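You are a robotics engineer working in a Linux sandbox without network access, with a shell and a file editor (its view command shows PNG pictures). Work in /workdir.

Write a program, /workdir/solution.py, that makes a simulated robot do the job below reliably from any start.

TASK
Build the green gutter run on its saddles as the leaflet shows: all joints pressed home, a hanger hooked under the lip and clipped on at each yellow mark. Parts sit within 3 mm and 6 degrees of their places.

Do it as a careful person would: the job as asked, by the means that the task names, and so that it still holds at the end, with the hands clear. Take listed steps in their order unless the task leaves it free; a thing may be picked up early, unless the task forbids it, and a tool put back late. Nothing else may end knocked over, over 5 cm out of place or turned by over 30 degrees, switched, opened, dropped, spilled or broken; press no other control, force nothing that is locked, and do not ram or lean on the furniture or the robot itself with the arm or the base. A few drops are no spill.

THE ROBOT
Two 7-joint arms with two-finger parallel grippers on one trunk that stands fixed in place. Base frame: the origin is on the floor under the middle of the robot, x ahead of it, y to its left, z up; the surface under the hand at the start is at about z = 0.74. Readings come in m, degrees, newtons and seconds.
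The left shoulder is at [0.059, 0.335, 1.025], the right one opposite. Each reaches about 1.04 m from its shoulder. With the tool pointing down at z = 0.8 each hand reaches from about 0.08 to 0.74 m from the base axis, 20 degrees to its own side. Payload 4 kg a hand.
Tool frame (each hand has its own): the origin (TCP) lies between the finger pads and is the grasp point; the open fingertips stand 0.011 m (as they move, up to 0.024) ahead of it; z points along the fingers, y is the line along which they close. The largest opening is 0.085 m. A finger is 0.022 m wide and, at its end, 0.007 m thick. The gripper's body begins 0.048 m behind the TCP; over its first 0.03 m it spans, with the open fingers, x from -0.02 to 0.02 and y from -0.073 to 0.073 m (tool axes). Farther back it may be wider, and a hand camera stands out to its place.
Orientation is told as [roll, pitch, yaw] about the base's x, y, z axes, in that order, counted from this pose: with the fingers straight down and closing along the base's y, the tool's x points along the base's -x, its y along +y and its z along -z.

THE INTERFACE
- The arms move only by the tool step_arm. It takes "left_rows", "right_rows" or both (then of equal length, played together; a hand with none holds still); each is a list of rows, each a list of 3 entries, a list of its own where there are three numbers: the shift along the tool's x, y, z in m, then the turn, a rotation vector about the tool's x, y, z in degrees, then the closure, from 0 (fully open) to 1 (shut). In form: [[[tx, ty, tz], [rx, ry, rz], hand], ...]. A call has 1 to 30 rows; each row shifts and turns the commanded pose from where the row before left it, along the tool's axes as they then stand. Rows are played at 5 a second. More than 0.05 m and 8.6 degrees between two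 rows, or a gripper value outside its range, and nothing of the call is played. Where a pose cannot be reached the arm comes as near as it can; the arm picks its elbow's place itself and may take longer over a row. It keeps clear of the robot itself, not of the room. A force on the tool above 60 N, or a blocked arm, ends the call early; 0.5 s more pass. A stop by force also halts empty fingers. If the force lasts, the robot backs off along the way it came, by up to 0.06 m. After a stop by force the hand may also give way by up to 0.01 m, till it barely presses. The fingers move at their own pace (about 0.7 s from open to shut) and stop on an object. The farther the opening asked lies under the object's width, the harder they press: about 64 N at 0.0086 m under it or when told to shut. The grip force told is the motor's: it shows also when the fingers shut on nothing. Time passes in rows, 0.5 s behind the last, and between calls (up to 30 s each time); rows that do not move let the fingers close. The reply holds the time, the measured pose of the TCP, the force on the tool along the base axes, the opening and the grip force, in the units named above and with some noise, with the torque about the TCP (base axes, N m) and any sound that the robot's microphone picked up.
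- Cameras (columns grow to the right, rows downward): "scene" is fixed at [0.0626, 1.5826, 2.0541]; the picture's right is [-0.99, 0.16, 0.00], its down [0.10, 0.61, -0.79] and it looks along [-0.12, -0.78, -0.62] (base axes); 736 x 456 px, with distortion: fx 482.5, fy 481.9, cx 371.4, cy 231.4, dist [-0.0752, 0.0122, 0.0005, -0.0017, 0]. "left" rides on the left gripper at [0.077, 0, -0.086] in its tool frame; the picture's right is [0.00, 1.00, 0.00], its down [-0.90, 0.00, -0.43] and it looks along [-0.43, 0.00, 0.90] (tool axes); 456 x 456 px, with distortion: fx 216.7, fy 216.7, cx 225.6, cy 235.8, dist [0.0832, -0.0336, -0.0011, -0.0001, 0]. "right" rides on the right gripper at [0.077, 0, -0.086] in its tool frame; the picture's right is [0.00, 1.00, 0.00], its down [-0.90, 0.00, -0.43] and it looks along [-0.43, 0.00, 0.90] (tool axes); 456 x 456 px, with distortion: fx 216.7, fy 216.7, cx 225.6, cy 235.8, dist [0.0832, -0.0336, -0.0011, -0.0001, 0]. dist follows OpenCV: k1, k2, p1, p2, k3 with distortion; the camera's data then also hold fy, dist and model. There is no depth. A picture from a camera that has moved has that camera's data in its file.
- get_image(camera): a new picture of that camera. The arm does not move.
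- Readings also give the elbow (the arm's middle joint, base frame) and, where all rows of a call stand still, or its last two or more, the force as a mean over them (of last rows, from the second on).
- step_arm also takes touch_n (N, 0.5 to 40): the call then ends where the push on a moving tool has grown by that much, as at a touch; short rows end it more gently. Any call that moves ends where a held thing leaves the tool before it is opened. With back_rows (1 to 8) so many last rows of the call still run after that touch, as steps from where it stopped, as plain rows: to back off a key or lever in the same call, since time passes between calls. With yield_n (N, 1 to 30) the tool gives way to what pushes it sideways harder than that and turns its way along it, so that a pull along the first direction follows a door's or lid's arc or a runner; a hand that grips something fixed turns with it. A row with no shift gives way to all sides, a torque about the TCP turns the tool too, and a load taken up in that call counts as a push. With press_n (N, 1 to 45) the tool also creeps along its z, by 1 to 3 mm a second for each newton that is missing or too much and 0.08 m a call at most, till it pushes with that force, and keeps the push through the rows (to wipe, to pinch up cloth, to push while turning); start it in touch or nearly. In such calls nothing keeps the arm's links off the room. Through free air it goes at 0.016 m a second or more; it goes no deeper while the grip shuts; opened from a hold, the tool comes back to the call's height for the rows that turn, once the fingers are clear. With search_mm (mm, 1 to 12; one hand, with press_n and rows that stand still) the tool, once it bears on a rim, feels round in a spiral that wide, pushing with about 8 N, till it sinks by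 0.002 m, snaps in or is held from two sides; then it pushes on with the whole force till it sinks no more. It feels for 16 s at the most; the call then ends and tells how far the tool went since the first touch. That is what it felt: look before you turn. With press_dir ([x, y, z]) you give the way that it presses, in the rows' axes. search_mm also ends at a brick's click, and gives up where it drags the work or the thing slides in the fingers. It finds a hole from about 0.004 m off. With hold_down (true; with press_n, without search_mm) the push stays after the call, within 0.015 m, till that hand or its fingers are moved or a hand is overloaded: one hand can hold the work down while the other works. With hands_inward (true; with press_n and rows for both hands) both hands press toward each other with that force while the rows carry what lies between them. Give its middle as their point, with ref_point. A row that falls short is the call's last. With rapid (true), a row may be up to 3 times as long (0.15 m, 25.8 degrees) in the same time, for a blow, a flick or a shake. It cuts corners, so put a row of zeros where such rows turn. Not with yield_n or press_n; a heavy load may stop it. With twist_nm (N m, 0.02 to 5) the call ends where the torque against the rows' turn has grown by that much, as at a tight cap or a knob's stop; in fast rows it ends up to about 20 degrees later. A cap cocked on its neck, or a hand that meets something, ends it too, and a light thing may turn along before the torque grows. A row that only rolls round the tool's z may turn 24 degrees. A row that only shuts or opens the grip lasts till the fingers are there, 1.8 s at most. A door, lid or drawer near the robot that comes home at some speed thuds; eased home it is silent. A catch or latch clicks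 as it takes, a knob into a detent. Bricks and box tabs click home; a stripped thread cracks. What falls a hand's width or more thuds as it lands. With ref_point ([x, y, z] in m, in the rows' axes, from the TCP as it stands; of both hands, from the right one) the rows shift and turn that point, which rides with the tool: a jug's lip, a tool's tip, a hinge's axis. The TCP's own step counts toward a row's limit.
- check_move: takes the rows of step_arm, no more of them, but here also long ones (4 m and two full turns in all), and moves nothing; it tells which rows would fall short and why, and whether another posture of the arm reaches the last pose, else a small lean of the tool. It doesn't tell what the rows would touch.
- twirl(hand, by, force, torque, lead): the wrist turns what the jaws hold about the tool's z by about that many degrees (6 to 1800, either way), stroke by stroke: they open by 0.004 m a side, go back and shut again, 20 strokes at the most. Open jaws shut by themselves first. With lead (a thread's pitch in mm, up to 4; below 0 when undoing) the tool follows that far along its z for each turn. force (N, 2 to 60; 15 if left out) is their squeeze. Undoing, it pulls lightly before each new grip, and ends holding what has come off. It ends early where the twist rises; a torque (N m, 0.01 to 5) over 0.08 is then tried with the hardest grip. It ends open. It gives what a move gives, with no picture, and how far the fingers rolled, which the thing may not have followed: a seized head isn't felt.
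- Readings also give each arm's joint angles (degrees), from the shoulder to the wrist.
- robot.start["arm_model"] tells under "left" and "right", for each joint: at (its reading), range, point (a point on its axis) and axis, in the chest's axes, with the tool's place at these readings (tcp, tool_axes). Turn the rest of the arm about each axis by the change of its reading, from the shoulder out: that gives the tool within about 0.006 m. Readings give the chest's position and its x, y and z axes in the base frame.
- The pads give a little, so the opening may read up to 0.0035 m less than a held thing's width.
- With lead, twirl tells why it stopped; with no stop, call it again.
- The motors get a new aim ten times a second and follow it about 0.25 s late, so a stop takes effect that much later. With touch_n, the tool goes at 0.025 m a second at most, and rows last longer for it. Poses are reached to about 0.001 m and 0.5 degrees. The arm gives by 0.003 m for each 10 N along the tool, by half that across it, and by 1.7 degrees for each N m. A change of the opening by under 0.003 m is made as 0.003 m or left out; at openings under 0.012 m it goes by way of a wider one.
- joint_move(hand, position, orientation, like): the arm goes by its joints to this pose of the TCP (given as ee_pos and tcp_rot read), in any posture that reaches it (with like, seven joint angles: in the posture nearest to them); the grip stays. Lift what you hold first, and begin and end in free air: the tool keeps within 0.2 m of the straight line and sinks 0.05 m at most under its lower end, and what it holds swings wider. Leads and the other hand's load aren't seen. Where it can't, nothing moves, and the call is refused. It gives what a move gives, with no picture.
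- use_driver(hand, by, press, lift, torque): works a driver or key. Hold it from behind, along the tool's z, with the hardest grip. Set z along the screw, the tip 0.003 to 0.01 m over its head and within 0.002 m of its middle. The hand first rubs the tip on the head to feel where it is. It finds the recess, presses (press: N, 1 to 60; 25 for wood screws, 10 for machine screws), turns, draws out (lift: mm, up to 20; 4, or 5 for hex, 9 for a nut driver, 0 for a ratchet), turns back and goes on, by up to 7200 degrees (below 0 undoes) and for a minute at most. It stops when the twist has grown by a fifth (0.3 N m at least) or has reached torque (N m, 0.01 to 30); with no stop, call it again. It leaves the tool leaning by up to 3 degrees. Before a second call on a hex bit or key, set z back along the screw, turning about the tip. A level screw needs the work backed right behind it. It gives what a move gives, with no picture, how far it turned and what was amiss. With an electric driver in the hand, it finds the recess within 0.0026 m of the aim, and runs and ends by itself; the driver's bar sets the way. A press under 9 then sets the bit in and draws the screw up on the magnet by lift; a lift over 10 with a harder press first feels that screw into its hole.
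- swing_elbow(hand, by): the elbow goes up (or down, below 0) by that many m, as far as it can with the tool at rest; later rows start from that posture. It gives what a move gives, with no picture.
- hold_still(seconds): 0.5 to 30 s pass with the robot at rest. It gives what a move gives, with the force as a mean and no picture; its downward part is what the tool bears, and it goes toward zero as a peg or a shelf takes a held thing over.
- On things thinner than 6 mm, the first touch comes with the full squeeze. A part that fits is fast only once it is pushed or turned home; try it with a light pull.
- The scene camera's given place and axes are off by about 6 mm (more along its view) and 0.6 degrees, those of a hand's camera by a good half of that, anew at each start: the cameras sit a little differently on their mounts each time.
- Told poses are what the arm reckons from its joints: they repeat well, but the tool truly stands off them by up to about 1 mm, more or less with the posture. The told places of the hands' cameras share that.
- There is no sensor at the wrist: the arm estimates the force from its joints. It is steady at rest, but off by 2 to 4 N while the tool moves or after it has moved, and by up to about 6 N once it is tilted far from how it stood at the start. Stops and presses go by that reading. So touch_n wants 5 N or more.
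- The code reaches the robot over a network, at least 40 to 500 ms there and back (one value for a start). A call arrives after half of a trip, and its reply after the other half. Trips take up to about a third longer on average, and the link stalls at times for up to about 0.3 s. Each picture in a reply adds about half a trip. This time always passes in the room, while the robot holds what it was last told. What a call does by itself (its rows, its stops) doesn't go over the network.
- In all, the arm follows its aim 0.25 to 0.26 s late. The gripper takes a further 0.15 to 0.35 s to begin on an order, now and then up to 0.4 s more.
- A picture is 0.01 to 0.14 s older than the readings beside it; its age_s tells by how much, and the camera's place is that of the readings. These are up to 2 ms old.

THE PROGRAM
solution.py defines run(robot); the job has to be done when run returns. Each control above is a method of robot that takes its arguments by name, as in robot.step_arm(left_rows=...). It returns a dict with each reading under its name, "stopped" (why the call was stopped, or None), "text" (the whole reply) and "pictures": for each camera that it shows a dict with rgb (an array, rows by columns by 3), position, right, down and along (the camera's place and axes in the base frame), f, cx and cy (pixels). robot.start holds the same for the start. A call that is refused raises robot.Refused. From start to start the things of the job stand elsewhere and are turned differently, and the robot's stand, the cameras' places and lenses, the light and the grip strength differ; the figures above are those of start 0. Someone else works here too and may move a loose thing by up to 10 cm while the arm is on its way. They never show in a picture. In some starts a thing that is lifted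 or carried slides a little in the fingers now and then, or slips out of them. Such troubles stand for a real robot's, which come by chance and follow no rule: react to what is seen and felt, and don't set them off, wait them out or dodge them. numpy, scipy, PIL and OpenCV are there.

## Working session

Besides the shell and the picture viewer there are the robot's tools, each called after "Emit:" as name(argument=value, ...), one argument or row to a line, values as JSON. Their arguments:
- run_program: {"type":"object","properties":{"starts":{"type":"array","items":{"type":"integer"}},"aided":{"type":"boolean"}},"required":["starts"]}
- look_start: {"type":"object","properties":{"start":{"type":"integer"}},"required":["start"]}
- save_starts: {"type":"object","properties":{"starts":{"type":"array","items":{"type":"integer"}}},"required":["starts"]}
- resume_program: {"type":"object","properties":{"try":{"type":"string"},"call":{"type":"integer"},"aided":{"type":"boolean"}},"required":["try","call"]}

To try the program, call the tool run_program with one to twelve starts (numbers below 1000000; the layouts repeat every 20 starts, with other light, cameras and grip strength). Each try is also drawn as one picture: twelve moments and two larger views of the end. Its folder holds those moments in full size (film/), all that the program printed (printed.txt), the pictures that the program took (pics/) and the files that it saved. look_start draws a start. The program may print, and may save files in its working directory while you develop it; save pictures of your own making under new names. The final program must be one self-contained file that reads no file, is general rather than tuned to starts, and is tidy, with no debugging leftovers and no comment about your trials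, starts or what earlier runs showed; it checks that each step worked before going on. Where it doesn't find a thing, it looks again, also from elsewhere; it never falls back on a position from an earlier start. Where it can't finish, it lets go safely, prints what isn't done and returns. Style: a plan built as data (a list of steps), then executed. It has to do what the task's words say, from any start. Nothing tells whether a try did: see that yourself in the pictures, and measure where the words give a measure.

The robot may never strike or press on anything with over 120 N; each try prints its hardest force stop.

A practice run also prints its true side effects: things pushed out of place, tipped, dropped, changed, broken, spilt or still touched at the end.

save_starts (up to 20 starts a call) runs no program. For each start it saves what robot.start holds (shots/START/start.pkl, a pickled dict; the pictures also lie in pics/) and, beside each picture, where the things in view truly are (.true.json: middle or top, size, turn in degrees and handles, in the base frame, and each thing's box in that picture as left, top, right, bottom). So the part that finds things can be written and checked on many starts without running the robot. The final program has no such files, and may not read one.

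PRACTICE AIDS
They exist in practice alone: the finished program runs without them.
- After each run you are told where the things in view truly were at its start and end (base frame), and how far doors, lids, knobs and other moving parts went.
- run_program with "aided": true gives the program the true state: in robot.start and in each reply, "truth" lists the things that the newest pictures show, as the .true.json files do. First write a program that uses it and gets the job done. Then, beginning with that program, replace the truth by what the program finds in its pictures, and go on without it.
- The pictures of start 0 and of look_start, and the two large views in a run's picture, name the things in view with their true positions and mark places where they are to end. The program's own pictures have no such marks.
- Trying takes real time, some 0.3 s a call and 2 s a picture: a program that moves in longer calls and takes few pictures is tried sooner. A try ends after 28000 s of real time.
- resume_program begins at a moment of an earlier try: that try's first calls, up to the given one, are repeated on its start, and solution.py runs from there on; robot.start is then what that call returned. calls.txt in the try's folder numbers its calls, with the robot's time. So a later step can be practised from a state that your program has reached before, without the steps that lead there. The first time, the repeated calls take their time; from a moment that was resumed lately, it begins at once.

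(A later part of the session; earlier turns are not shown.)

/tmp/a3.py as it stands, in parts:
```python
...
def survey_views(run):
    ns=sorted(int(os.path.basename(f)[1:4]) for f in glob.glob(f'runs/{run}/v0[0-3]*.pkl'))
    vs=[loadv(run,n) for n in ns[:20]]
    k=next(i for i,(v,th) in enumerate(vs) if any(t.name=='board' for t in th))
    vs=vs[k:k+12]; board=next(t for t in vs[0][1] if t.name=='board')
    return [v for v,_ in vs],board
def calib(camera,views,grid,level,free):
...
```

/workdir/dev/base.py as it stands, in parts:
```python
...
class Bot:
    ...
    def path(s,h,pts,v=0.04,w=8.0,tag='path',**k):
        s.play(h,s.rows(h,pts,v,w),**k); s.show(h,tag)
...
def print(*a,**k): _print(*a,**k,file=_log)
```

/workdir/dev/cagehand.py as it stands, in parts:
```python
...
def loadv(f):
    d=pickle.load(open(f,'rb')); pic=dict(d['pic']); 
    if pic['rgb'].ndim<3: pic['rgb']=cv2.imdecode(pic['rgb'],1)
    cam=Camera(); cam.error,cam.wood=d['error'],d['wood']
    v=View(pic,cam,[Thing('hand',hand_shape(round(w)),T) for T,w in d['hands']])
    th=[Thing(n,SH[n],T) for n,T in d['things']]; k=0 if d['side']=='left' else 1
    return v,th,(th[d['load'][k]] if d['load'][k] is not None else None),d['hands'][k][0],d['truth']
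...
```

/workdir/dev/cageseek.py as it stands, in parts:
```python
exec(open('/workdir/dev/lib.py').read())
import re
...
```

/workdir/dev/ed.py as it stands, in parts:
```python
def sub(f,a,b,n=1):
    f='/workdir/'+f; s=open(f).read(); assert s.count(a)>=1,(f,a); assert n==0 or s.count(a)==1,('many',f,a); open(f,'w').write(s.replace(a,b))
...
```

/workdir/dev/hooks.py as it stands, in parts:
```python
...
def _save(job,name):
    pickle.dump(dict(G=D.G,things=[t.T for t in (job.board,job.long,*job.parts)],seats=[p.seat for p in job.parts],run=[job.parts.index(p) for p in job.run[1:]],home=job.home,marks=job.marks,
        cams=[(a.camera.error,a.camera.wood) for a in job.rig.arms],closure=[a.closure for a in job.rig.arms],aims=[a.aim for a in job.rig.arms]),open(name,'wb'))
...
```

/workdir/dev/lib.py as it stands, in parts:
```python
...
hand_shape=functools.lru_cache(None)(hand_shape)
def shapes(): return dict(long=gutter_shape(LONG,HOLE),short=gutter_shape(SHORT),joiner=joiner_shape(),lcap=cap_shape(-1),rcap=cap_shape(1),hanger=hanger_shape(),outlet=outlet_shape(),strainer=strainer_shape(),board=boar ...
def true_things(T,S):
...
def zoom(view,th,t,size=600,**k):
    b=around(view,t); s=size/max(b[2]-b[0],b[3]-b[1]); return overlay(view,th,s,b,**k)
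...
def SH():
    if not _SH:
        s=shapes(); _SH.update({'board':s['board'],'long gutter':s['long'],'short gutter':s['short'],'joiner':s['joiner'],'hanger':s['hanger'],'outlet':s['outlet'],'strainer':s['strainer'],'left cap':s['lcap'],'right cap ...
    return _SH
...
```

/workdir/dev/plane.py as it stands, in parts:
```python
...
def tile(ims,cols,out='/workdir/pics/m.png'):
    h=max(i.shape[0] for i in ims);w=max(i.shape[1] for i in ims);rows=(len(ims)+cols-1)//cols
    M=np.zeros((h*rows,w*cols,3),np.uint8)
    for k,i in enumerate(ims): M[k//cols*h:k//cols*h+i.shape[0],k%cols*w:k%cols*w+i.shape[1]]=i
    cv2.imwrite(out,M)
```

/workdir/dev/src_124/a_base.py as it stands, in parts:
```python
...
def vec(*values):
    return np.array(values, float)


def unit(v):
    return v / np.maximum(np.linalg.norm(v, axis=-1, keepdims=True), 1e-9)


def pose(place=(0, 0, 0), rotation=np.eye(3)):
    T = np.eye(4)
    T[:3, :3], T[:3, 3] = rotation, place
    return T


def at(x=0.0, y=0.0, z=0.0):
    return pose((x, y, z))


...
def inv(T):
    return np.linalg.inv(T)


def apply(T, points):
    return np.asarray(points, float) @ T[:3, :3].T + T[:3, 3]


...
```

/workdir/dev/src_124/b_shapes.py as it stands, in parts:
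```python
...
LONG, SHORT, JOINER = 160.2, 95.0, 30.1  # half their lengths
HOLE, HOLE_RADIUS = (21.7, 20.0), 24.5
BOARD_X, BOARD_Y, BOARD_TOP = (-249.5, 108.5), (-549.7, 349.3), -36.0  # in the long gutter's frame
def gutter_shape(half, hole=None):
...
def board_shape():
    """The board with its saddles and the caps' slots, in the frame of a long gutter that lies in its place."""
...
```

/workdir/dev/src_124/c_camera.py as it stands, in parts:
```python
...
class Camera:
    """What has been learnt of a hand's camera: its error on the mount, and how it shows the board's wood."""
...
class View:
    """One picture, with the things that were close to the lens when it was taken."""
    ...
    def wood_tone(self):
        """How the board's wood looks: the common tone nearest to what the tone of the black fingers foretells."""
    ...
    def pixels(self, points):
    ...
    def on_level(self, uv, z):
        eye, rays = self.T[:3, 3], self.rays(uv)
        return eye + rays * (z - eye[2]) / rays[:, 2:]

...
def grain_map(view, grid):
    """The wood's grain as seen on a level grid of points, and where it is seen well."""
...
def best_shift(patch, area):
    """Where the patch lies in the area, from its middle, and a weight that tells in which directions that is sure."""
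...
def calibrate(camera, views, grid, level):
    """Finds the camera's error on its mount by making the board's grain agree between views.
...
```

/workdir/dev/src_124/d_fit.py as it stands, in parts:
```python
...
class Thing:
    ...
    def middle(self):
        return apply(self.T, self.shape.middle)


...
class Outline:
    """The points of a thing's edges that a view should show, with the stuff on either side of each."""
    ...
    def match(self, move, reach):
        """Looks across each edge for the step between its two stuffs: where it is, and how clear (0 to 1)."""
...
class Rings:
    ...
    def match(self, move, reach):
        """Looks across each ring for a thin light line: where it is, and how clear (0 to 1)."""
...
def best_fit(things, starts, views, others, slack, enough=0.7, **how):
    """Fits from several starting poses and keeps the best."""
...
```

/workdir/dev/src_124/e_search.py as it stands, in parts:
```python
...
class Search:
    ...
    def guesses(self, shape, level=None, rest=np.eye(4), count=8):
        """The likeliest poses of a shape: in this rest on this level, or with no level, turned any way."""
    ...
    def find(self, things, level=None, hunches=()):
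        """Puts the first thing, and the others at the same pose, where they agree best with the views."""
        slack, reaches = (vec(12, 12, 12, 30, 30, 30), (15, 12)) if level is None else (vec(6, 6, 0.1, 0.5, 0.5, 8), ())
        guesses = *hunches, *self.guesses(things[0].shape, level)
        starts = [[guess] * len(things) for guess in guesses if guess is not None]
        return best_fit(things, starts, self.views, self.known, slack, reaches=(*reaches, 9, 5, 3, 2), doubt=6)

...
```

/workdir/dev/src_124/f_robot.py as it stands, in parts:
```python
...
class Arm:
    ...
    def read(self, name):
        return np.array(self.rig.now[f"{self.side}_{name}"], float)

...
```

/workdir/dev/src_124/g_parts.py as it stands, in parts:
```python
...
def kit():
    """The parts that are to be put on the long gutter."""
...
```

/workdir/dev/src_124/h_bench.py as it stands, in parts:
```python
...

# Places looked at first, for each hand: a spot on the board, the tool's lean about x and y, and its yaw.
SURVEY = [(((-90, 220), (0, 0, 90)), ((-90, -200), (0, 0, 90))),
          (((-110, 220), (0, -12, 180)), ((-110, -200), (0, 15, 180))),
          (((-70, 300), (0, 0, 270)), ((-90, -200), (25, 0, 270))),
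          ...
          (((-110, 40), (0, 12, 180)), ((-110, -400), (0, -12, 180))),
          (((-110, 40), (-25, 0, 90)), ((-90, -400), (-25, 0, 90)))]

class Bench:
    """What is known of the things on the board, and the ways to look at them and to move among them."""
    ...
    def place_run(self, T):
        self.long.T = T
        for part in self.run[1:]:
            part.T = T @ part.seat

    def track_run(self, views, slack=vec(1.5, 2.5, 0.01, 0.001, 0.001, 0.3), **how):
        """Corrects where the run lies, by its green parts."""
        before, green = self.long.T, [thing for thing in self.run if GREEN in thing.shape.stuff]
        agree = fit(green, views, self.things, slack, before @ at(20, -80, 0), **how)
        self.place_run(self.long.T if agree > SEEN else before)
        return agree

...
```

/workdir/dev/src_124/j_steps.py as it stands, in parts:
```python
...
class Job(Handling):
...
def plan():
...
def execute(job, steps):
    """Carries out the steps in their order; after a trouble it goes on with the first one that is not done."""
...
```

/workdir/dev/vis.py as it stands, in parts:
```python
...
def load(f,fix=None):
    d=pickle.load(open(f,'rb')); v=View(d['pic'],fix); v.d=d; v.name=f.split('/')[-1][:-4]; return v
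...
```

View /tmp/m.png

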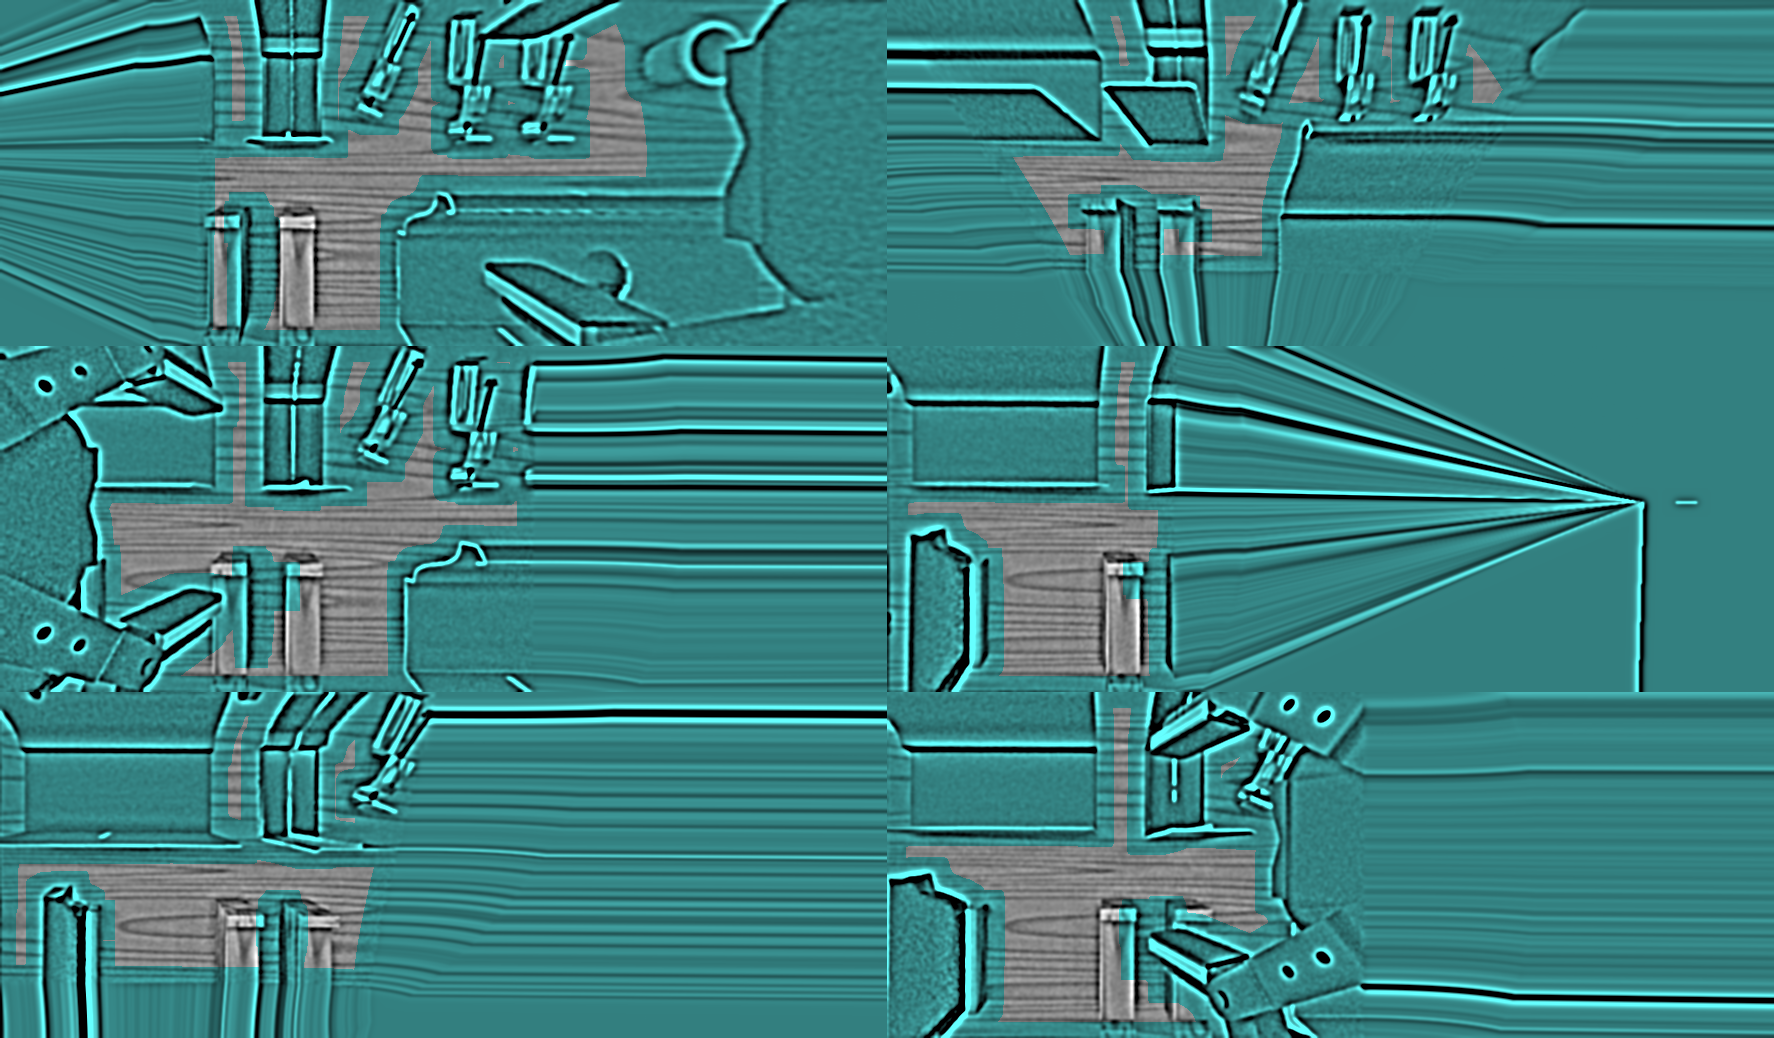

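```bash
cd /workdir; ls runs/*/v008.pkl | cut -d/ -f2 | tr '\n' ' '; cat > /tmp/a5.py <<'E'
exec(open('/tmp/a3.py').read().split("def calib(")[0])
def calib2(camera,views,grid,level,sway,reaches=(9,3,2),scale=None):
    half=12; x=np.r_[camera.error,level,np.zeros(2*len(views))]
    for reach in reaches:
        grid[...,2]=level
        maps,wide=[grain_map(view,grid) for view in views],half+reach
        clear=[cv2.erode(wood,np.ones((2*half+9,)*2),borderValue=0) for _,wood in maps]
        pairs=[]
        for a in range(len(views)):
            for b in range(a):
                for i,j in 10*np.argwhere((clear[a]&clear[b])[wide:-wide:10,wide:-wide:10])+wide:
                    found=best_shift(maps[a][0][i-half:i+half+1,j-half:j+half+1],maps[b][0][i-wide:i+wide+1,j-wide:j+wide+1])
                    if found:
                        moved=grid[i,j]+found[0]@(grid[[1,0],[0,1]]-grid[0,0])
                        pairs.append(((a,b),(views[a].pixels(grid[i,j]),views[b].pixels(moved)),found[1]))
        owner,uv,weight=(np.array(c) for c in zip(*pairs)); axes=unit(grid[[1,0],[0,1]]-grid[0,0])
        def misfit(x):
            camera.error,places=x[:6],np.zeros((len(pairs),2,3))
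            for k in np.unique(owner): places[owner==k]=views[k].on_level(uv[owner==k],x[6])
            off=x[7:].reshape(-1,2)[owner]
            gaps=(places[:,0]-places[:,1])@axes.T+off[:,0]-off[:,1]
            return np.r_[np.einsum("nij,nj->ni",weight,gaps).ravel(),np.tile(np.r_[x[:3]*0.03,x[3:6]*15,x[7:]*sway/5],25)]
        r=least_squares(misfit,x,loss='cauchy',f_scale=reach/8,x_scale='jac'); x=r.x; misfit(x); level=x[6]
    return x,len(pairs)
def truth_fit(views,S,e0):
    """camera error from the true outlines, with a common shift of all things"""
    cam=views[0].camera; x=np.r_[e0,0,0,0]
    T=[]
    for v in views:
        for t in v.truth:
            if not any(t['name']==u['name'] and t['centre']==u['centre'] for u in T): T.append(t)
    th=[t for t in true_things(T,S)]
    use=[t for t in th if t.name in('long','short','joiner','hanger')]
    b=[t for t in T if 'board' in t['name']][0]; th.append(Thing('board',S['board'],pose(np.array(b['centre'])*1000)@at(*-S['board'].middle)))
    for reach in (6,4,3,2,2):
        cam.error=x[:6]
        os_=[o for o in (Outline(v,t,[u for u in th if u is not t]) for v in views for t in use) if len(o.points)]
        found=[o.match(at(*x[6:]),reach) for o in os_]
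        def mis(x):
            cam.error=x[:6]
            return np.r_[np.concatenate([(c>0.4)*np.sum((o.view.pixels(o.points+x[6:])-uv)*o.normals,axis=1) for o,(uv,c) in zip(os_,found)]),x[6:]*3]
        x=least_squares(mis,x,loss='cauchy',f_scale=reach/3,x_scale='jac').x
    return x
if __name__=='__main__':
  S=shapes(); np.set_printoptions(precision=1)
  for run in sys.argv[1:]:
    vs,board=survey_views(run)
    xs,ys=np.meshgrid(*(np.arange(low+6,high-6) for low,high in (BOARD_X,BOARD_Y)),indexing='ij')
    grid=apply(board.T,np.stack([xs,ys,np.full_like(xs,BOARD_TOP)],-1))
    for side in ('left','right'):
        views=[v for v in vs if v.side==side]; cam=Camera(); cam.wood=np.median([v.wood_tone() for v in views],axis=0)
        for v in views: v.camera=cam
        l0=calibrate(cam,views,grid.copy(),board.T[2,3]+BOARD_TOP); e0=cam.error.copy()
        cam.error=np.zeros(6); x1,n1=calib2(cam,views,grid.copy(),board.T[2,3]+BOARD_TOP,1.0,(9,9,3))
        xt=truth_fit(views,S,x1[:6])
        print(run,side[0],'true',xt[:3],xt[6:],'| old',e0[:3]-xt[:3],'%.1f'%l0,'| new',x1[:3]-xt[:3],'%.1f'%x1[6],n1,'sway %.2f'%np.abs(x1[7:]).max(),flush=True)
E
(time OMP_NUM_THREADS=1 python3 /tmp/a5.py 126_start530 123_start524 123_start525 > /tmp/o1.txt) 2>&1 | grep real & OMP_NUM_THREADS=1 python3 /tmp/a5.py 123_start526 123_start527 123_start529 > /tmp/o2.txt; wait; cat /tmp/o1.txt /tmp/o2.txt
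```

```text
047_start21 048_start21 048_start22 049_start21 049_start22 049_start24 049_start26 051_start22 051_start24 053_start3 053_start4 053_start5 053_start6 055_start12 055_start14 055_start15 055_start8 057_start12 057_start15 057_start16 057_start8 059_start12 059_start17 059_start18 059_start19 062_start10 062_start11 062_start13 062_start19 062_start9 074_start200 075_start200 076_start200 076_start301 076_start303 077_start17 077_start200 077_start301 077_start303 078_start302 078_start304 078_start305 078_start306 078_start307 078_start308 078_start309 078_start310 078_start311 078_start312 083_start311 083_start313 083_start314 083_start315 083_start316 083_start332 087_start317 087_start318 087_start319 087_start320 087_start321 087_start333 088_start322 088_start323 088_start324 088_start325 088_start326 088_start333 089_start340 089_start341 089_start343 089_start344 089_start345 089_start346 089_start347 089_start348 095_start343 095_start344 095_start347 095_start348 097_start400 098_start406 098_start409 098_start410 098_start412 098_start415 098_start416 100_start415 100_start423 100_start424 100_start432 100_start433 100_start434 104_start510 104_start600 104_start603 104_start609 104_start612 104_start617 107_start632 107_start643 107_start644 107_start649 107_start650 107_start657 113_start661 113_start662 113_start665 113_start667 113_start668 113_start674 118_start682 118_start687 118_start690 118_start691 118_start693 118_start699 122_start529 123_start524 123_start525 123_start526 123_start527 123_start529 126_start530 real	1m36.669s
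126_start530 l true [-1.4  2.1 -3.5] [ 0.1 -0.2  0.1] | old [ 0.2  0.6 -0. ] 751.6 | new [-0.   0.5  1.2] 750.8 2220 sway 0.45
126_start530 r true [-2.8  0.1 -9.5] [ 0.5 -0.3 -0.2] | old [ 0.4 -2.2  6.7] 750.1 | new [ 0.6 -3.3 13.6] 753.2 523 sway 1.45
123_start524 l true [-2.5 -1.8  0.6] [0.1 0.5 0.2] | old [ 0.3  0.1 -0.3] 752.3 | new [ 0.3 -0.1 -0.2] 752.1 2574 sway 0.32
123_start524 r true [3.2 1.4 6.6] [ 0.7 -0.2 -0.6] | old [-0.1  0.4 -0.5] 751.3 | new [-0.1  0.3  0. ] 752.3 1158 sway 0.32
123_start525 l true [ 1.2  2.2 -2.7] [ 0.4 -1.   0.5] | old [0.3 0.6 0.1] 751.8 | new [ 0.1 -0.3  1.4] 750.7 1748 sway 0.63
123_start525 r true [1.1 0.9 8.1] [-0.6  1.  -0.8] | old [-0.6  0.2 -0.2] 750.4 | new [-0.6 -0.3  0.8] 752.4 1047 sway 0.34
123_start526 l true [-0.5 -0.1  4.8] [ 0.4  0.6 -0.4] | old [ 0.3  0.5 -0.8] 751.7 | new [0.1 0.8 0.2] 752.3 1934 sway 0.59
123_start526 r true [ 2.   1.2 -1.5] [ 0.8  1.4 -0.3] | old [ 0. -0.  0.] 751.7 | new [-0.1 -0.5  2.8] 752.4 730 sway 0.61
123_start527 l true [0.1 0.3 4.6] [ 0.7  0.3 -0.2] | old [0.  0.9 0.1] 750.9 | new [ 0.7  0.  -0. ] 750.9 2142 sway 0.40
123_start527 r true [ 0.2  3.5 -2.5] [ 1.6  0.2 -1.1] | old [ 0.2 -0.6  0.6] 750.5 | new [ 0.1 -0.6  2.8] 750.1 1003 sway 0.58
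123_start529 l true [-3.3  3.8  1.5] [-2.2 -0.5  2. ] | old [ 0.4 -2.1  2.1] 751.5 | new [ 0.7 -1.9  1.1] 753.1 2098 sway 1.11
123_start529 r true [-0.7  2.5 -0.6] [ 1.5 -0.6 -0.5] | old [-0.1 -0.3  0.7] 751.0 | new [-0.  -1.1  4.3] 751.0 753 sway 0.35
```

```bash
cd /workdir; python3 - <<'E'
exec(open('dev/ed.py').read())
sub('src/h_bench.py',"""# Places looked at first, for each hand: a spot on the board, the tool's lean about x and y, and its yaw.
""","""# Places looked at first, for each hand: a spot on the board, the tool's lean about x and y, and its yaw.
# The last two lie far apart across the wood's grain, which tells how far off a camera sits along its view.
""")
sub('src/h_bench.py',"""          (((-110, 40), (-25, 0, 90)), ((-90, -400), (-25, 0, 90)))]""","""          (((-110, 40), (-25, 0, 90)), ((-90, -400), (-25, 0, 90))),
          (((-170, 130), (0, 0, 90)), ((-170, -320), (0, 0, 90))),
          (((30, 130), (0, 0, 90)), ((30, -320), (0, 0, 90)))]""")
E
cat > /tmp/sv.py <<'E'
def run(robot):
    job=Job(robot); execute(job,plan()[:1]); _save(job,'s999.pkl')
E
./build.sh /tmp/sv.py
```

```text
(no output)
```

Emit:
run_program(
  starts=[530,529,700,701],
  aided=true,
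)

```text
start 530: the program ran to its end; ended at 98 s after 35 calls; force stops 0; side effects: none; picture: runs/127_start530/film.png
truly, at the start (base frame, m): long green gutter middle [0.521, 0.1, 0.833], turned -90.0 degrees; hidden hanger middle [0.357, 0.09, 0.773], turned -90.0 degrees; hidden hanger middle [0.357, 0.015, 0.773], turned -90.0 degrees; hidden hanger middle [0.337, -0.061, 0.773], turned -113.0 degrees; wire leaf strainer middle [0.502, 0.423, 0.789], turned -177.0 degrees; green slip joiner middle [0.357, -0.156, 0.799], turned 0.0 degrees; short green gutter middle [0.357, -0.33, 0.797], turned 0.0 degrees; green left-hand end cap middle [0.522, 0.367, 0.8], turned -180.0 degrees; green right-hand end cap middle [0.522, -0.365, 0.8], turned 0.0 degrees; drop outlet middle [0.34, 0.226, 0.768], turned 133.0 degrees; clip middle [0.42, 0.09, 0.774], turned to -6.0 degrees (shut -6.0, open 25.0); clip middle [0.396, -0.085, 0.774], turned to -6.0 degrees (shut -6.0, open 25.0); gutter kit board middle [0.45, 0.0, 0.768], turned -90.0 degrees; gutter leaflet middle [0.858, 0.217, 0.873], turned -109.0 degrees
truly, at the end (base frame, m): long green gutter middle [0.521, 0.1, 0.833], turned -90.0 degrees; hidden hanger middle [0.357, 0.09, 0.773], turned -90.0 degrees; hidden hanger middle [0.357, 0.015, 0.773], turned -90.0 degrees; hidden hanger middle [0.337, -0.061, 0.773], turned -113.0 degrees; wire leaf strainer middle [0.502, 0.423, 0.789], turned -177.0 degrees; green slip joiner middle [0.357, -0.156, 0.799], turned 0.0 degrees; short green gutter middle [0.357, -0.33, 0.797], turned 0.0 degrees; green left-hand end cap middle [0.522, 0.367, 0.8], turned -180.0 degrees; green right-hand end cap middle [0.522, -0.365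, 0.8], turned 0.0 degrees; drop outlet middle [0.34, 0.226, 0.768], turned 133.0 degrees; clip middle [0.396, -0.085, 0.774], turned to -6.0 degrees (shut -6.0, open 25.0); gutter kit board middle [0.45, 0.0, 0.768], turned -90.0 degrees; orange crew t-shirt middle [0.783, -0.303, 0.784], its own corners (two of the hem, then the upper outer ends) [[0.877, -0.295, 0.743], [0.773, -0.322, 0.742], [0.864, -0.174, 0.752], [0.852, -0.362, 0.741]], the middle of its top edge [0.673, -0.271, 0.744], 12% lying open; gutter leaflet middle [0.858, 0.217, 0.873], turned -109.0 degrees
truly, parts that move: clip turns from -6 (shut) to 25 (open) degrees: -6 at the start, -6 to -6 on the way, -6 at the end; clip turns from -6 (shut) to 25 (open) degrees: -6 at the start, -6 to -6 on the way, -6 at the end; clip turns from -6 (shut) to 25 (open) degrees: -6 at the start, -6 to -6 on the way, -6 at the end; clip turns from -6 (shut) to 25 (open) degrees: -6 at the start, -6 to -6 on the way, -6 at the end
the gutter run is built

start 529: the program ran to its end; ended at 99 s after 35 calls; force stops 0; side effects: none; picture: runs/127_start529/film.png
truly, at the start (base frame, m): long green gutter middle [0.621, 0.2, 0.833], turned -90.0 degrees; hidden hanger middle [0.457, 0.19, 0.773], turned -90.0 degrees; hidden hanger middle [0.457, 0.115, 0.773], turned -90.0 degrees; hidden hanger middle [0.457, 0.04, 0.773], turned -90.0 degrees; wire leaf strainer middle [0.623, 0.521, 0.789], turned -8.0 degrees; green slip joiner middle [0.457, -0.056, 0.799], turned 0.0 degrees; short green gutter middle [0.457, -0.23, 0.797], turned 0.0 degrees; green left-hand end cap middle [0.622, 0.467, 0.8], turned -180.0 degrees; green right-hand end cap middle [0.622, -0.265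, 0.8], turned 0.0 degrees; drop outlet middle [0.511, 0.254, 0.768], turned 170.0 degrees; gutter kit board middle [0.55, 0.1, 0.768], turned -90.0 degrees
truly, at the end (base frame, m): long green gutter middle [0.621, 0.2, 0.833], turned -90.0 degrees; hidden hanger middle [0.457, 0.19, 0.773], turned -90.0 degrees; hidden hanger middle [0.457, 0.115, 0.773], turned -90.0 degrees; hidden hanger middle [0.457, 0.04, 0.773], turned -90.0 degrees; wire leaf strainer middle [0.623, 0.521, 0.789], turned -8.0 degrees; green slip joiner middle [0.457, -0.056, 0.799], turned 0.0 degrees; short green gutter middle [0.457, -0.23, 0.797], turned 0.0 degrees; green left-hand end cap middle [0.622, 0.467, 0.8], turned -180.0 degrees; green right-hand end cap middle [0.622, -0.265, 0.8], turned 0.0 degrees; drop outlet middle [0.511, 0.254, 0.768], turned 170.0 degrees; clip middle [0.52, 0.115, 0.774], turned to -6.0 degrees (shut -6.0, open 25.0); clip middle [0.52, 0.04, 0.774], turned to -6.0 degrees (shut -6.0, open 25.0); gutter kit board middle [0.55, 0.1, 0.768], turned -90.0 degrees; gutter leaflet middle [0.89, 0.303, 0.873], turned -81.0 degrees; orange crew t-shirt middle [0.883, -0.203, 0.784], its own corners (two of the hem, then the upper outer ends) [[0.977, -0.195, 0.743], [0.873, -0.222, 0.742], [0.964, -0.074, 0.752], [0.952, -0.262, 0.741]], the middle of its top edge [0.773, -0.171, 0.744], 12% lying open
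truly, parts that move: clip turns from -6 (shut) to 25 (open) degrees: -6 at the start, -6 to -6 on the way, -6 at the end; clip turns from -6 (shut) to 25 (open) degrees: -6 at the start, -6 to -6 on the way, -6 at the end; clip turns from -6 (shut) to 25 (open) degrees: -6 at the start, -6 to -6 on the way, -6 at the end; clip turns from -6 (shut) to 25 (open) degrees: -6 at the start, -6 to -6 on the way, -6 at the end
the gutter run is built

start 700: the program ran to its end; ended at 99 s after 35 calls; force stops 0; side effects: none; picture: runs/127_start700/film.png
truly, at the start (base frame, m): long green gutter middle [0.521, 0.1, 0.833], turned -90.0 degrees; hidden hanger middle [0.357, 0.09, 0.773], turned -90.0 degrees; hidden hanger middle [0.332, 0.026, 0.773], turned -90.0 degrees; hidden hanger middle [0.357, -0.06, 0.773], turned -90.0 degrees; wire leaf strainer middle [0.341, 0.386, 0.789], turned -112.0 degrees; green slip joiner middle [0.357, -0.156, 0.799], turned 0.0 degrees; short green gutter middle [0.357, -0.33, 0.797], turned 0.0 degrees; green left-hand end cap middle [0.522, 0.367, 0.8], turned -180.0 degrees; green right-hand end cap middle [0.522, -0.365, 0.8], turned 0.0 degrees; drop outlet middle [0.301, 0.18, 0.768], turned 64.0 degrees; gutter kit board middle [0.45, 0.0, 0.768], turned -90.0 degrees
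truly, at the end (base frame, m): long green gutter middle [0.521, 0.1, 0.833], turned -90.0 degrees; hidden hanger middle [0.357, 0.09, 0.773], turned -90.0 degrees; hidden hanger middle [0.332, 0.026, 0.773], turned -90.0 degrees; hidden hanger middle [0.357, -0.06, 0.773], turned -90.0 degrees; wire leaf strainer middle [0.341, 0.386, 0.789], turned -112.0 degrees; green slip joiner middle [0.357, -0.156, 0.799], turned 0.0 degrees; short green gutter middle [0.357, -0.33, 0.797], turned 0.0 degrees; green left-hand end cap middle [0.522, 0.367, 0.8], turned -180.0 degrees; green right-hand end cap middle [0.522, -0.365, 0.8], turned 0.0 degrees; drop outlet middle [0.301, 0.18, 0.768], turned 64.0 degrees; clip middle [0.395, 0.027, 0.774], turned to -6.0 degrees (shut -6.0, open 25.0); clip middle [0.42, -0.06, 0.774], turned to -6.0 degrees (shut -6.0, open 25.0); gutter kit board middle [0.45, 0.0, 0.768], turned -90.0 degrees; orange crew t-shirt middle [0.783, -0.303, 0.784], its own corners (two of the hem, then the upper outer ends) [[0.877, -0.295, 0.743], [0.773, -0.322, 0.742], [0.864, -0.174, 0.752], [0.852, -0.362, 0.741]], the middle of its top edge [0.673, -0.271, 0.744], 12% lying open; gutter leaflet middle [0.819, 0.167, 0.873], turned -105.0 degrees
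truly, parts that move: clip turns from -6 (shut) to 25 (open) degrees: -6 at the start, -6 to -6 on the way, -6 at the end; clip turns from -6 (shut) to 25 (open) degrees: -6 at the start, -6 to -6 on the way, -6 at the end; clip turns from -6 (shut) to 25 (open) degrees: -6 at the start, -6 to -6 on the way, -6 at the end; clip turns from -6 (shut) to 25 (open) degrees: -6 at the start, -6 to -6 on the way, -6 at the end
the gutter run is built

start 701: the program ran to its end; ended at 109 s after 35 calls; force stops 0; side effects: none; picture: runs/127_start701/film.png
truly, at the start (base frame, m): long green gutter middle [0.57, 0.2, 0.833], turned -90.0 degrees; hidden hanger middle [0.373, 0.203, 0.773], turned -107.0 degrees; hidden hanger middle [0.407, 0.115, 0.773], turned -90.0 degrees; hidden hanger middle [0.388, 0.031, 0.773], turned -112.0 degrees; wire leaf strainer middle [0.41, 0.39, 0.789], turned 90.0 degrees; green slip joiner middle [0.407, -0.056, 0.799], turned 0.0 degrees; short green gutter middle [0.407, -0.23, 0.797], turned 0.0 degrees; green left-hand end cap middle [0.572, 0.468, 0.8], turned -180.0 degrees; green right-hand end cap middle [0.572, -0.265, 0.8], turned 0.0 degrees; drop outlet middle [0.416, 0.312, 0.768], turned 71.0 degrees; clip middle [0.434, 0.185, 0.774], turned to -6.0 degrees (shut -6.0, open 25.0); gutter kit board middle [0.5, 0.1, 0.768], turned -90.0 degrees
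truly, at the end (base frame, m): long green gutter middle [0.57, 0.2, 0.833], turned -90.0 degrees; hidden hanger middle [0.373, 0.203, 0.773], turned -107.0 degrees; hidden hanger middle [0.407, 0.115, 0.773], turned -90.0 degrees; hidden hanger middle [0.388, 0.031, 0.773], turned -112.0 degrees; wire leaf strainer middle [0.41, 0.39, 0.789], turned 90.0 degrees; green slip joiner middle [0.407, -0.056, 0.799], turned 0.0 degrees; short green gutter middle [0.407, -0.23, 0.797], turned 0.0 degrees; green left-hand end cap middle [0.572, 0.468, 0.8], turned -180.0 degrees; green right-hand end cap middle [0.572, -0.265, 0.8], turned 0.0 degrees; drop outlet middle [0.416, 0.312, 0.768], turned 71.0 degrees; clip middle [0.434, 0.185, 0.774], turned to -6.0 degrees (shut -6.0, open 25.0); clip middle [0.47, 0.115, 0.774], turned to -6.0 degrees (shut -6.0, open 25.0); clip middle [0.447, 0.008, 0.774], turned to -6.0 degrees (shut -6.0, open 25.0); gutter kit board middle [0.5, 0.1, 0.768], turned -90.0 degrees; gutter leaflet middle [0.848, 0.221, 0.873], turned -78.0 degrees; orange crew t-shirt middle [0.833, -0.202, 0.784], its own corners (two of the hem, then the upper outer ends) [[0.927, -0.194, 0.743], [0.823, -0.221, 0.742], [0.914, -0.073, 0.752], [0.902, -0.262, 0.741]], the middle of its top edge [0.723, -0.17, 0.744], 12% lying open
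truly, parts that move: clip turns from -6 (shut) to 25 (open) degrees: -6 at the start, -6 to -6 on the way, -6 at the end; clip turns from -6 (shut) to 25 (open) degrees: -6 at the start, -6 to -6 on the way, -6 at the end; clip turns from -6 (shut) to 25 (open) degrees: -6 at the start, -6 to -6 on the way, -6 at the end; clip turns from -6 (shut) to 25 (open) degrees: -6 at the start, -6 to -6 on the way, -6 at the end
the gutter run is built
```

```bash
cd /workdir; cat > /tmp/a6.py <<'E'
exec(open('/tmp/a5.py').read().split("if __name__")[0])
def survey_views(run):
    ns=sorted(int(os.path.basename(f)[1:4]) for f in glob.glob(f'runs/{run}/v0[0-3]*.pkl'))
    vs=[loadv(run,n) for n in ns[:24]]
    k=next(i for i,(v,th) in enumerate(vs) if any(t.name=='board' for t in th))
    vs=vs[k:k+16]; board=next(t for t in vs[0][1] if t.name=='board')
    return [v for v,_ in vs],board
S=shapes(); np.set_printoptions(precision=1)
for run in sys.argv[1:]:
    vs,board=survey_views(run)
    xs,ys=np.meshgrid(*(np.arange(low+6,high-6) for low,high in (BOARD_X,BOARD_Y)),indexing='ij')
    grid=apply(board.T,np.stack([xs,ys,np.full_like(xs,BOARD_TOP)],-1))
    for side in ('left','right'):
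        views=[v for v in vs if v.side==side]; cam=Camera(); cam.wood=np.median([v.wood_tone() for v in views],axis=0)
        for v in views: v.camera=cam
        l0=calibrate(cam,views[:6],grid.copy(),board.T[2,3]+BOARD_TOP); e0=cam.error.copy()
        cam.error=np.zeros(6); l1=calibrate(cam,views,grid.copy(),board.T[2,3]+BOARD_TOP); e1=cam.error.copy()
        xt=truth_fit(views,S,e1)
        print(run,side[0],'true',xt[:3],xt[6:],'| six',e0[:3]-xt[:3],'%.1f'%l0,'| eight',e1[:3]-xt[:3],'%.1f'%l1,flush=True)
E
OMP_NUM_THREADS=1 python3 /tmp/a6.py 127_start530 127_start529 > /tmp/o1.txt & OMP_NUM_THREADS=1 python3 /tmp/a6.py 127_start700 127_start701 > /tmp/o2.txt; wait; cat /tmp/o1.txt /tmp/o2.txt; for r in 530 529 700 701; do grep "best\|fit" runs/127_start$r/log.txt | awk '{printf "%s ", $2}'; echo; done
```

```text
127_start530 l true [-1.7  2.2 -2.9] [-0.1 -0.1 -0.1] | six [ 0.7  0.4 -0.1] 751.3 | eight [ 0.6 -0.1  0.8] 751.1
127_start530 r true [-2.5  0.2 -9.4] [ 0.5 -0.4 -0.1] | six [ 0.1 -1.4  4.2] 750.6 | eight [0.1 0.  0.4] 750.6
127_start529 l true [-2.7  3.9  1. ] [-2.1 -0.6  2.2] | six [-0.4 -2.3  2.7] 751.3 | eight [-0.1 -1.7  1.8] 751.4
127_start529 r true [-0.7  2.8 -0.7] [ 1.4 -0.7 -0.5] | six [ 0.3 -0.7  0.5] 751.3 | eight [ 0.1 -0.4 -0.1] 751.2
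127_start700 l true [ 0.4 -1.7 -1. ] [-0.3 -0.2  0.1] | six [-0.1  0.5 -0.2] 752.0 | eight [ 0.2  0.8 -0.5] 752.0
127_start700 r true [ 2.8  0.3 -5.3] [-0.6 -0.  -0.1] | six [ 0.2 -0.4  0.8] 751.1 | eight [0.4 0.2 0.1] 751.1
127_start701 l true [-2.7 -1.   4.6] [ 0.  -0.   0.4] | six [ 0.7  0.1 -0.1] 751.7 | eight [ 0.4  0.2 -0. ] 751.7
127_start701 r true [ 1.2 -1.2  0.8] [-0.3  0.4 -0.8] | six [-0.1 -0.  -0.2] 749.2 | eight [ 0.  -0.8  1. ] 749.3
0.38 0.79 0.76 0.85 0.66 0.73 0.69 0.79 0.71 0.73 0.72 0.84 0.71 0.87 0.94 
0.47 0.65 0.64 0.67 0.55 0.63 0.53 0.78 0.57 0.56 0.51 0.73 0.67 0.73 0.73 
0.58 0.73 0.71 0.81 0.56 0.65 0.54 0.81 0.78 0.77 0.77 0.76 0.79 0.84 0.93 
0.46 0.68 0.68 0.67 0.53 0.75 0.53 0.76 0.72 0.75 0.70 0.84 0.77 0.82 0.81 
```

```bash
cd /workdir; cat > /tmp/a7.py <<'E'
exec(open('/workdir/dev/lib.py').read())
import json
d=pickle.load(open('runs/126_start530/s631.pkl','rb')); d2=pickle.load(open('runs/127_start530/s999.pkl','rb'))
board,long=Thing('board',board_shape(),d['things'][0]),Thing('long gutter',gutter_shape(LONG,HOLE),d['things'][1])
parts=kit()
for p,T,s in zip(parts,d['things'][2:],d['seats']): p.T=T; p.seat=s
cam=Camera(); cam.error,cam.wood=d['cams'][0]
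def pv(n):
    j=json.load(open(f'runs/124_start530/pics/{n}_left.json')); j['rgb']=cv2.imread(f'runs/124_start530/pics/{n}_left.png')[...,::-1]
    v=View(j,cam); E=np.eye(4); E[:3,:3]=np.array([[0,1,0],[-0.9026,0,-0.4305],[-0.4305,0,0.9026]]).T; E[:3,3]=(77,0,-86)
    v.near=[Thing('hand',hand_shape(85),v.told@inv(E))]; v.tag=str(n); return v
b=Bench.__new__(Bench); b.board,b.long,b.parts=board,long,parts; b.run=[long,*parts[:7]]
cap=parts[7]; cap.T=None
b.place_run(at(y=93-long.middle[1])@long.T)
for ns in ((606,608,610,612),(656,658,660,662),(573,575,578,580),(540,542,546,548)):
    cap.T=None
    views=[pv(n) for n in ns]
    print('run',b.track_run(views))
    place=vec(540,366,776); t0=time.time()
    search=b.search(views,b.things,place)
    a=search.find([cap],b.level); print(a,best_fit.all)
    lying=[T for rest,_ in cap.rests[1:] for T in search.guesses(cap.shape,b.level,rest,2)]
    a=search.find([cap],hunches=lying); print(a,best_fit.all,cap.middle,Rot.from_matrix(cap.T[:3,:3]).as_euler('xyz',degrees=True),time.time()-t0)
    for g in search.guesses(cap.shape): print('   ',apply(g,cap.shape.middle).round(),Rot.from_matrix(g[:3,:3]).as_euler('xyz',degrees=True).round())
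    if ns[0]==606: tile([zoom(v,b.things,cap,400,match=True,only=['left cap']) for v in views],4,'/tmp/m.png')
E
python3 /tmp/a7.py
```

```text
run 0.7348117563950795
0.06730388204971335 [0.03, 0.03, 0.03, 0.02, 0.07, 0.05, 0.02, 0.01]
0.7436622300953615 [0.2, 0.32, 0.1, 0.14, 0.16, 0.14, 0.1, 0.15, 0.74] [539.72 366.3  774.12] [ 98.23   7.77 -65.76] 12.818952322006226
    [532. 347. 817.] [ 39.  56. 152.]
    [532. 347. 817.] [-39. -56. -28.]
    [522. 345. 790.] [ 60. -67.  60.]
    [522. 345. 790.] [ -60.   67. -120.]
    [533. 355. 813.] [ 26.  48. 144.]
    [533. 355. 813.] [-26. -48. -36.]
    [522. 356. 808.] [158.   4. -64.]
    [522. 356. 808.] [-158.   -4.  116.]
run 0.7380937688736441
0.06772435929627883 [0.07, 0.05, 0.03, 0.02, 0.03, 0.03, 0.03, 0.02]
0.3151587872331979 [0.32, 0.19, 0.1, 0.14, 0.15, 0.14, 0.13, 0.14, 0.08, 0.15] [541.17 367.44 776.16] [-79.96   7.51 -66.19] 14.11272144317627
    [533. 347. 815.] [ 37.  56. 149.]
    [533. 347. 815.] [-37. -56. -31.]
    [523. 345. 790.] [ 66. -69.  55.]
    [523. 345. 790.] [ -66.   69. -125.]
    [529. 348. 809.] [ 24.  33. 133.]
    [529. 348. 809.] [-24. -33. -47.]
    [527. 355. 809.] [ 30.  51. 143.]
    [527. 355. 809.] [-30. -51. -37.]
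run 0.680918476241978
0.052745167345457374 [0.04, 0.05, 0.05, 0.05, 0.05, 0.03, 0.04, 0.05]
0.8217374919571312 [0.19, 0.38, 0.12, 0.11, 0.16, 0.18, 0.15, 0.1, 0.82] [546.   314.3  771.77] [102.79   3.01  -5.37] 12.78252387046814
    [529. 318. 809.] [130.  74. 179.]
    [529. 318. 809.] [-130.  -74.   -1.]
    [551. 299. 794.] [  50.   48. -142.]
    [551. 299. 794.] [-50. -48.  38.]
    [528. 295. 782.] [145. -19.   7.]
    [528. 295. 782.] [-145.   19. -173.]
    [531. 297. 787.] [147.  -6.  -3.]
    [531. 297. 787.] [-147.    6.  177.]
run 0.6860106864493072
0.09098337282805202 [0.09, 0.03, 0.05, 0.05, 0.06, 0.05]
0.7363002402163918 [0.74] [509.2  353.78 781.97] [-89.35   0.31  29.5 ] 9.392093896865845
    [535. 337. 809.] [-131.   86.   70.]
    [535. 337. 809.] [ 131.  -86. -110.]
    [540. 340. 811.] [-55. -88.  82.]
    [534. 341. 810.] [  44.   85. -116.]
    [537. 342. 811.] [-31. -79.  49.]
    [538. 342. 806.] [  16.   76. -147.]
    [519. 339. 785.] [-175.   -4.   13.]
    [519. 339. 785.] [ 175.    4. -167.]
```

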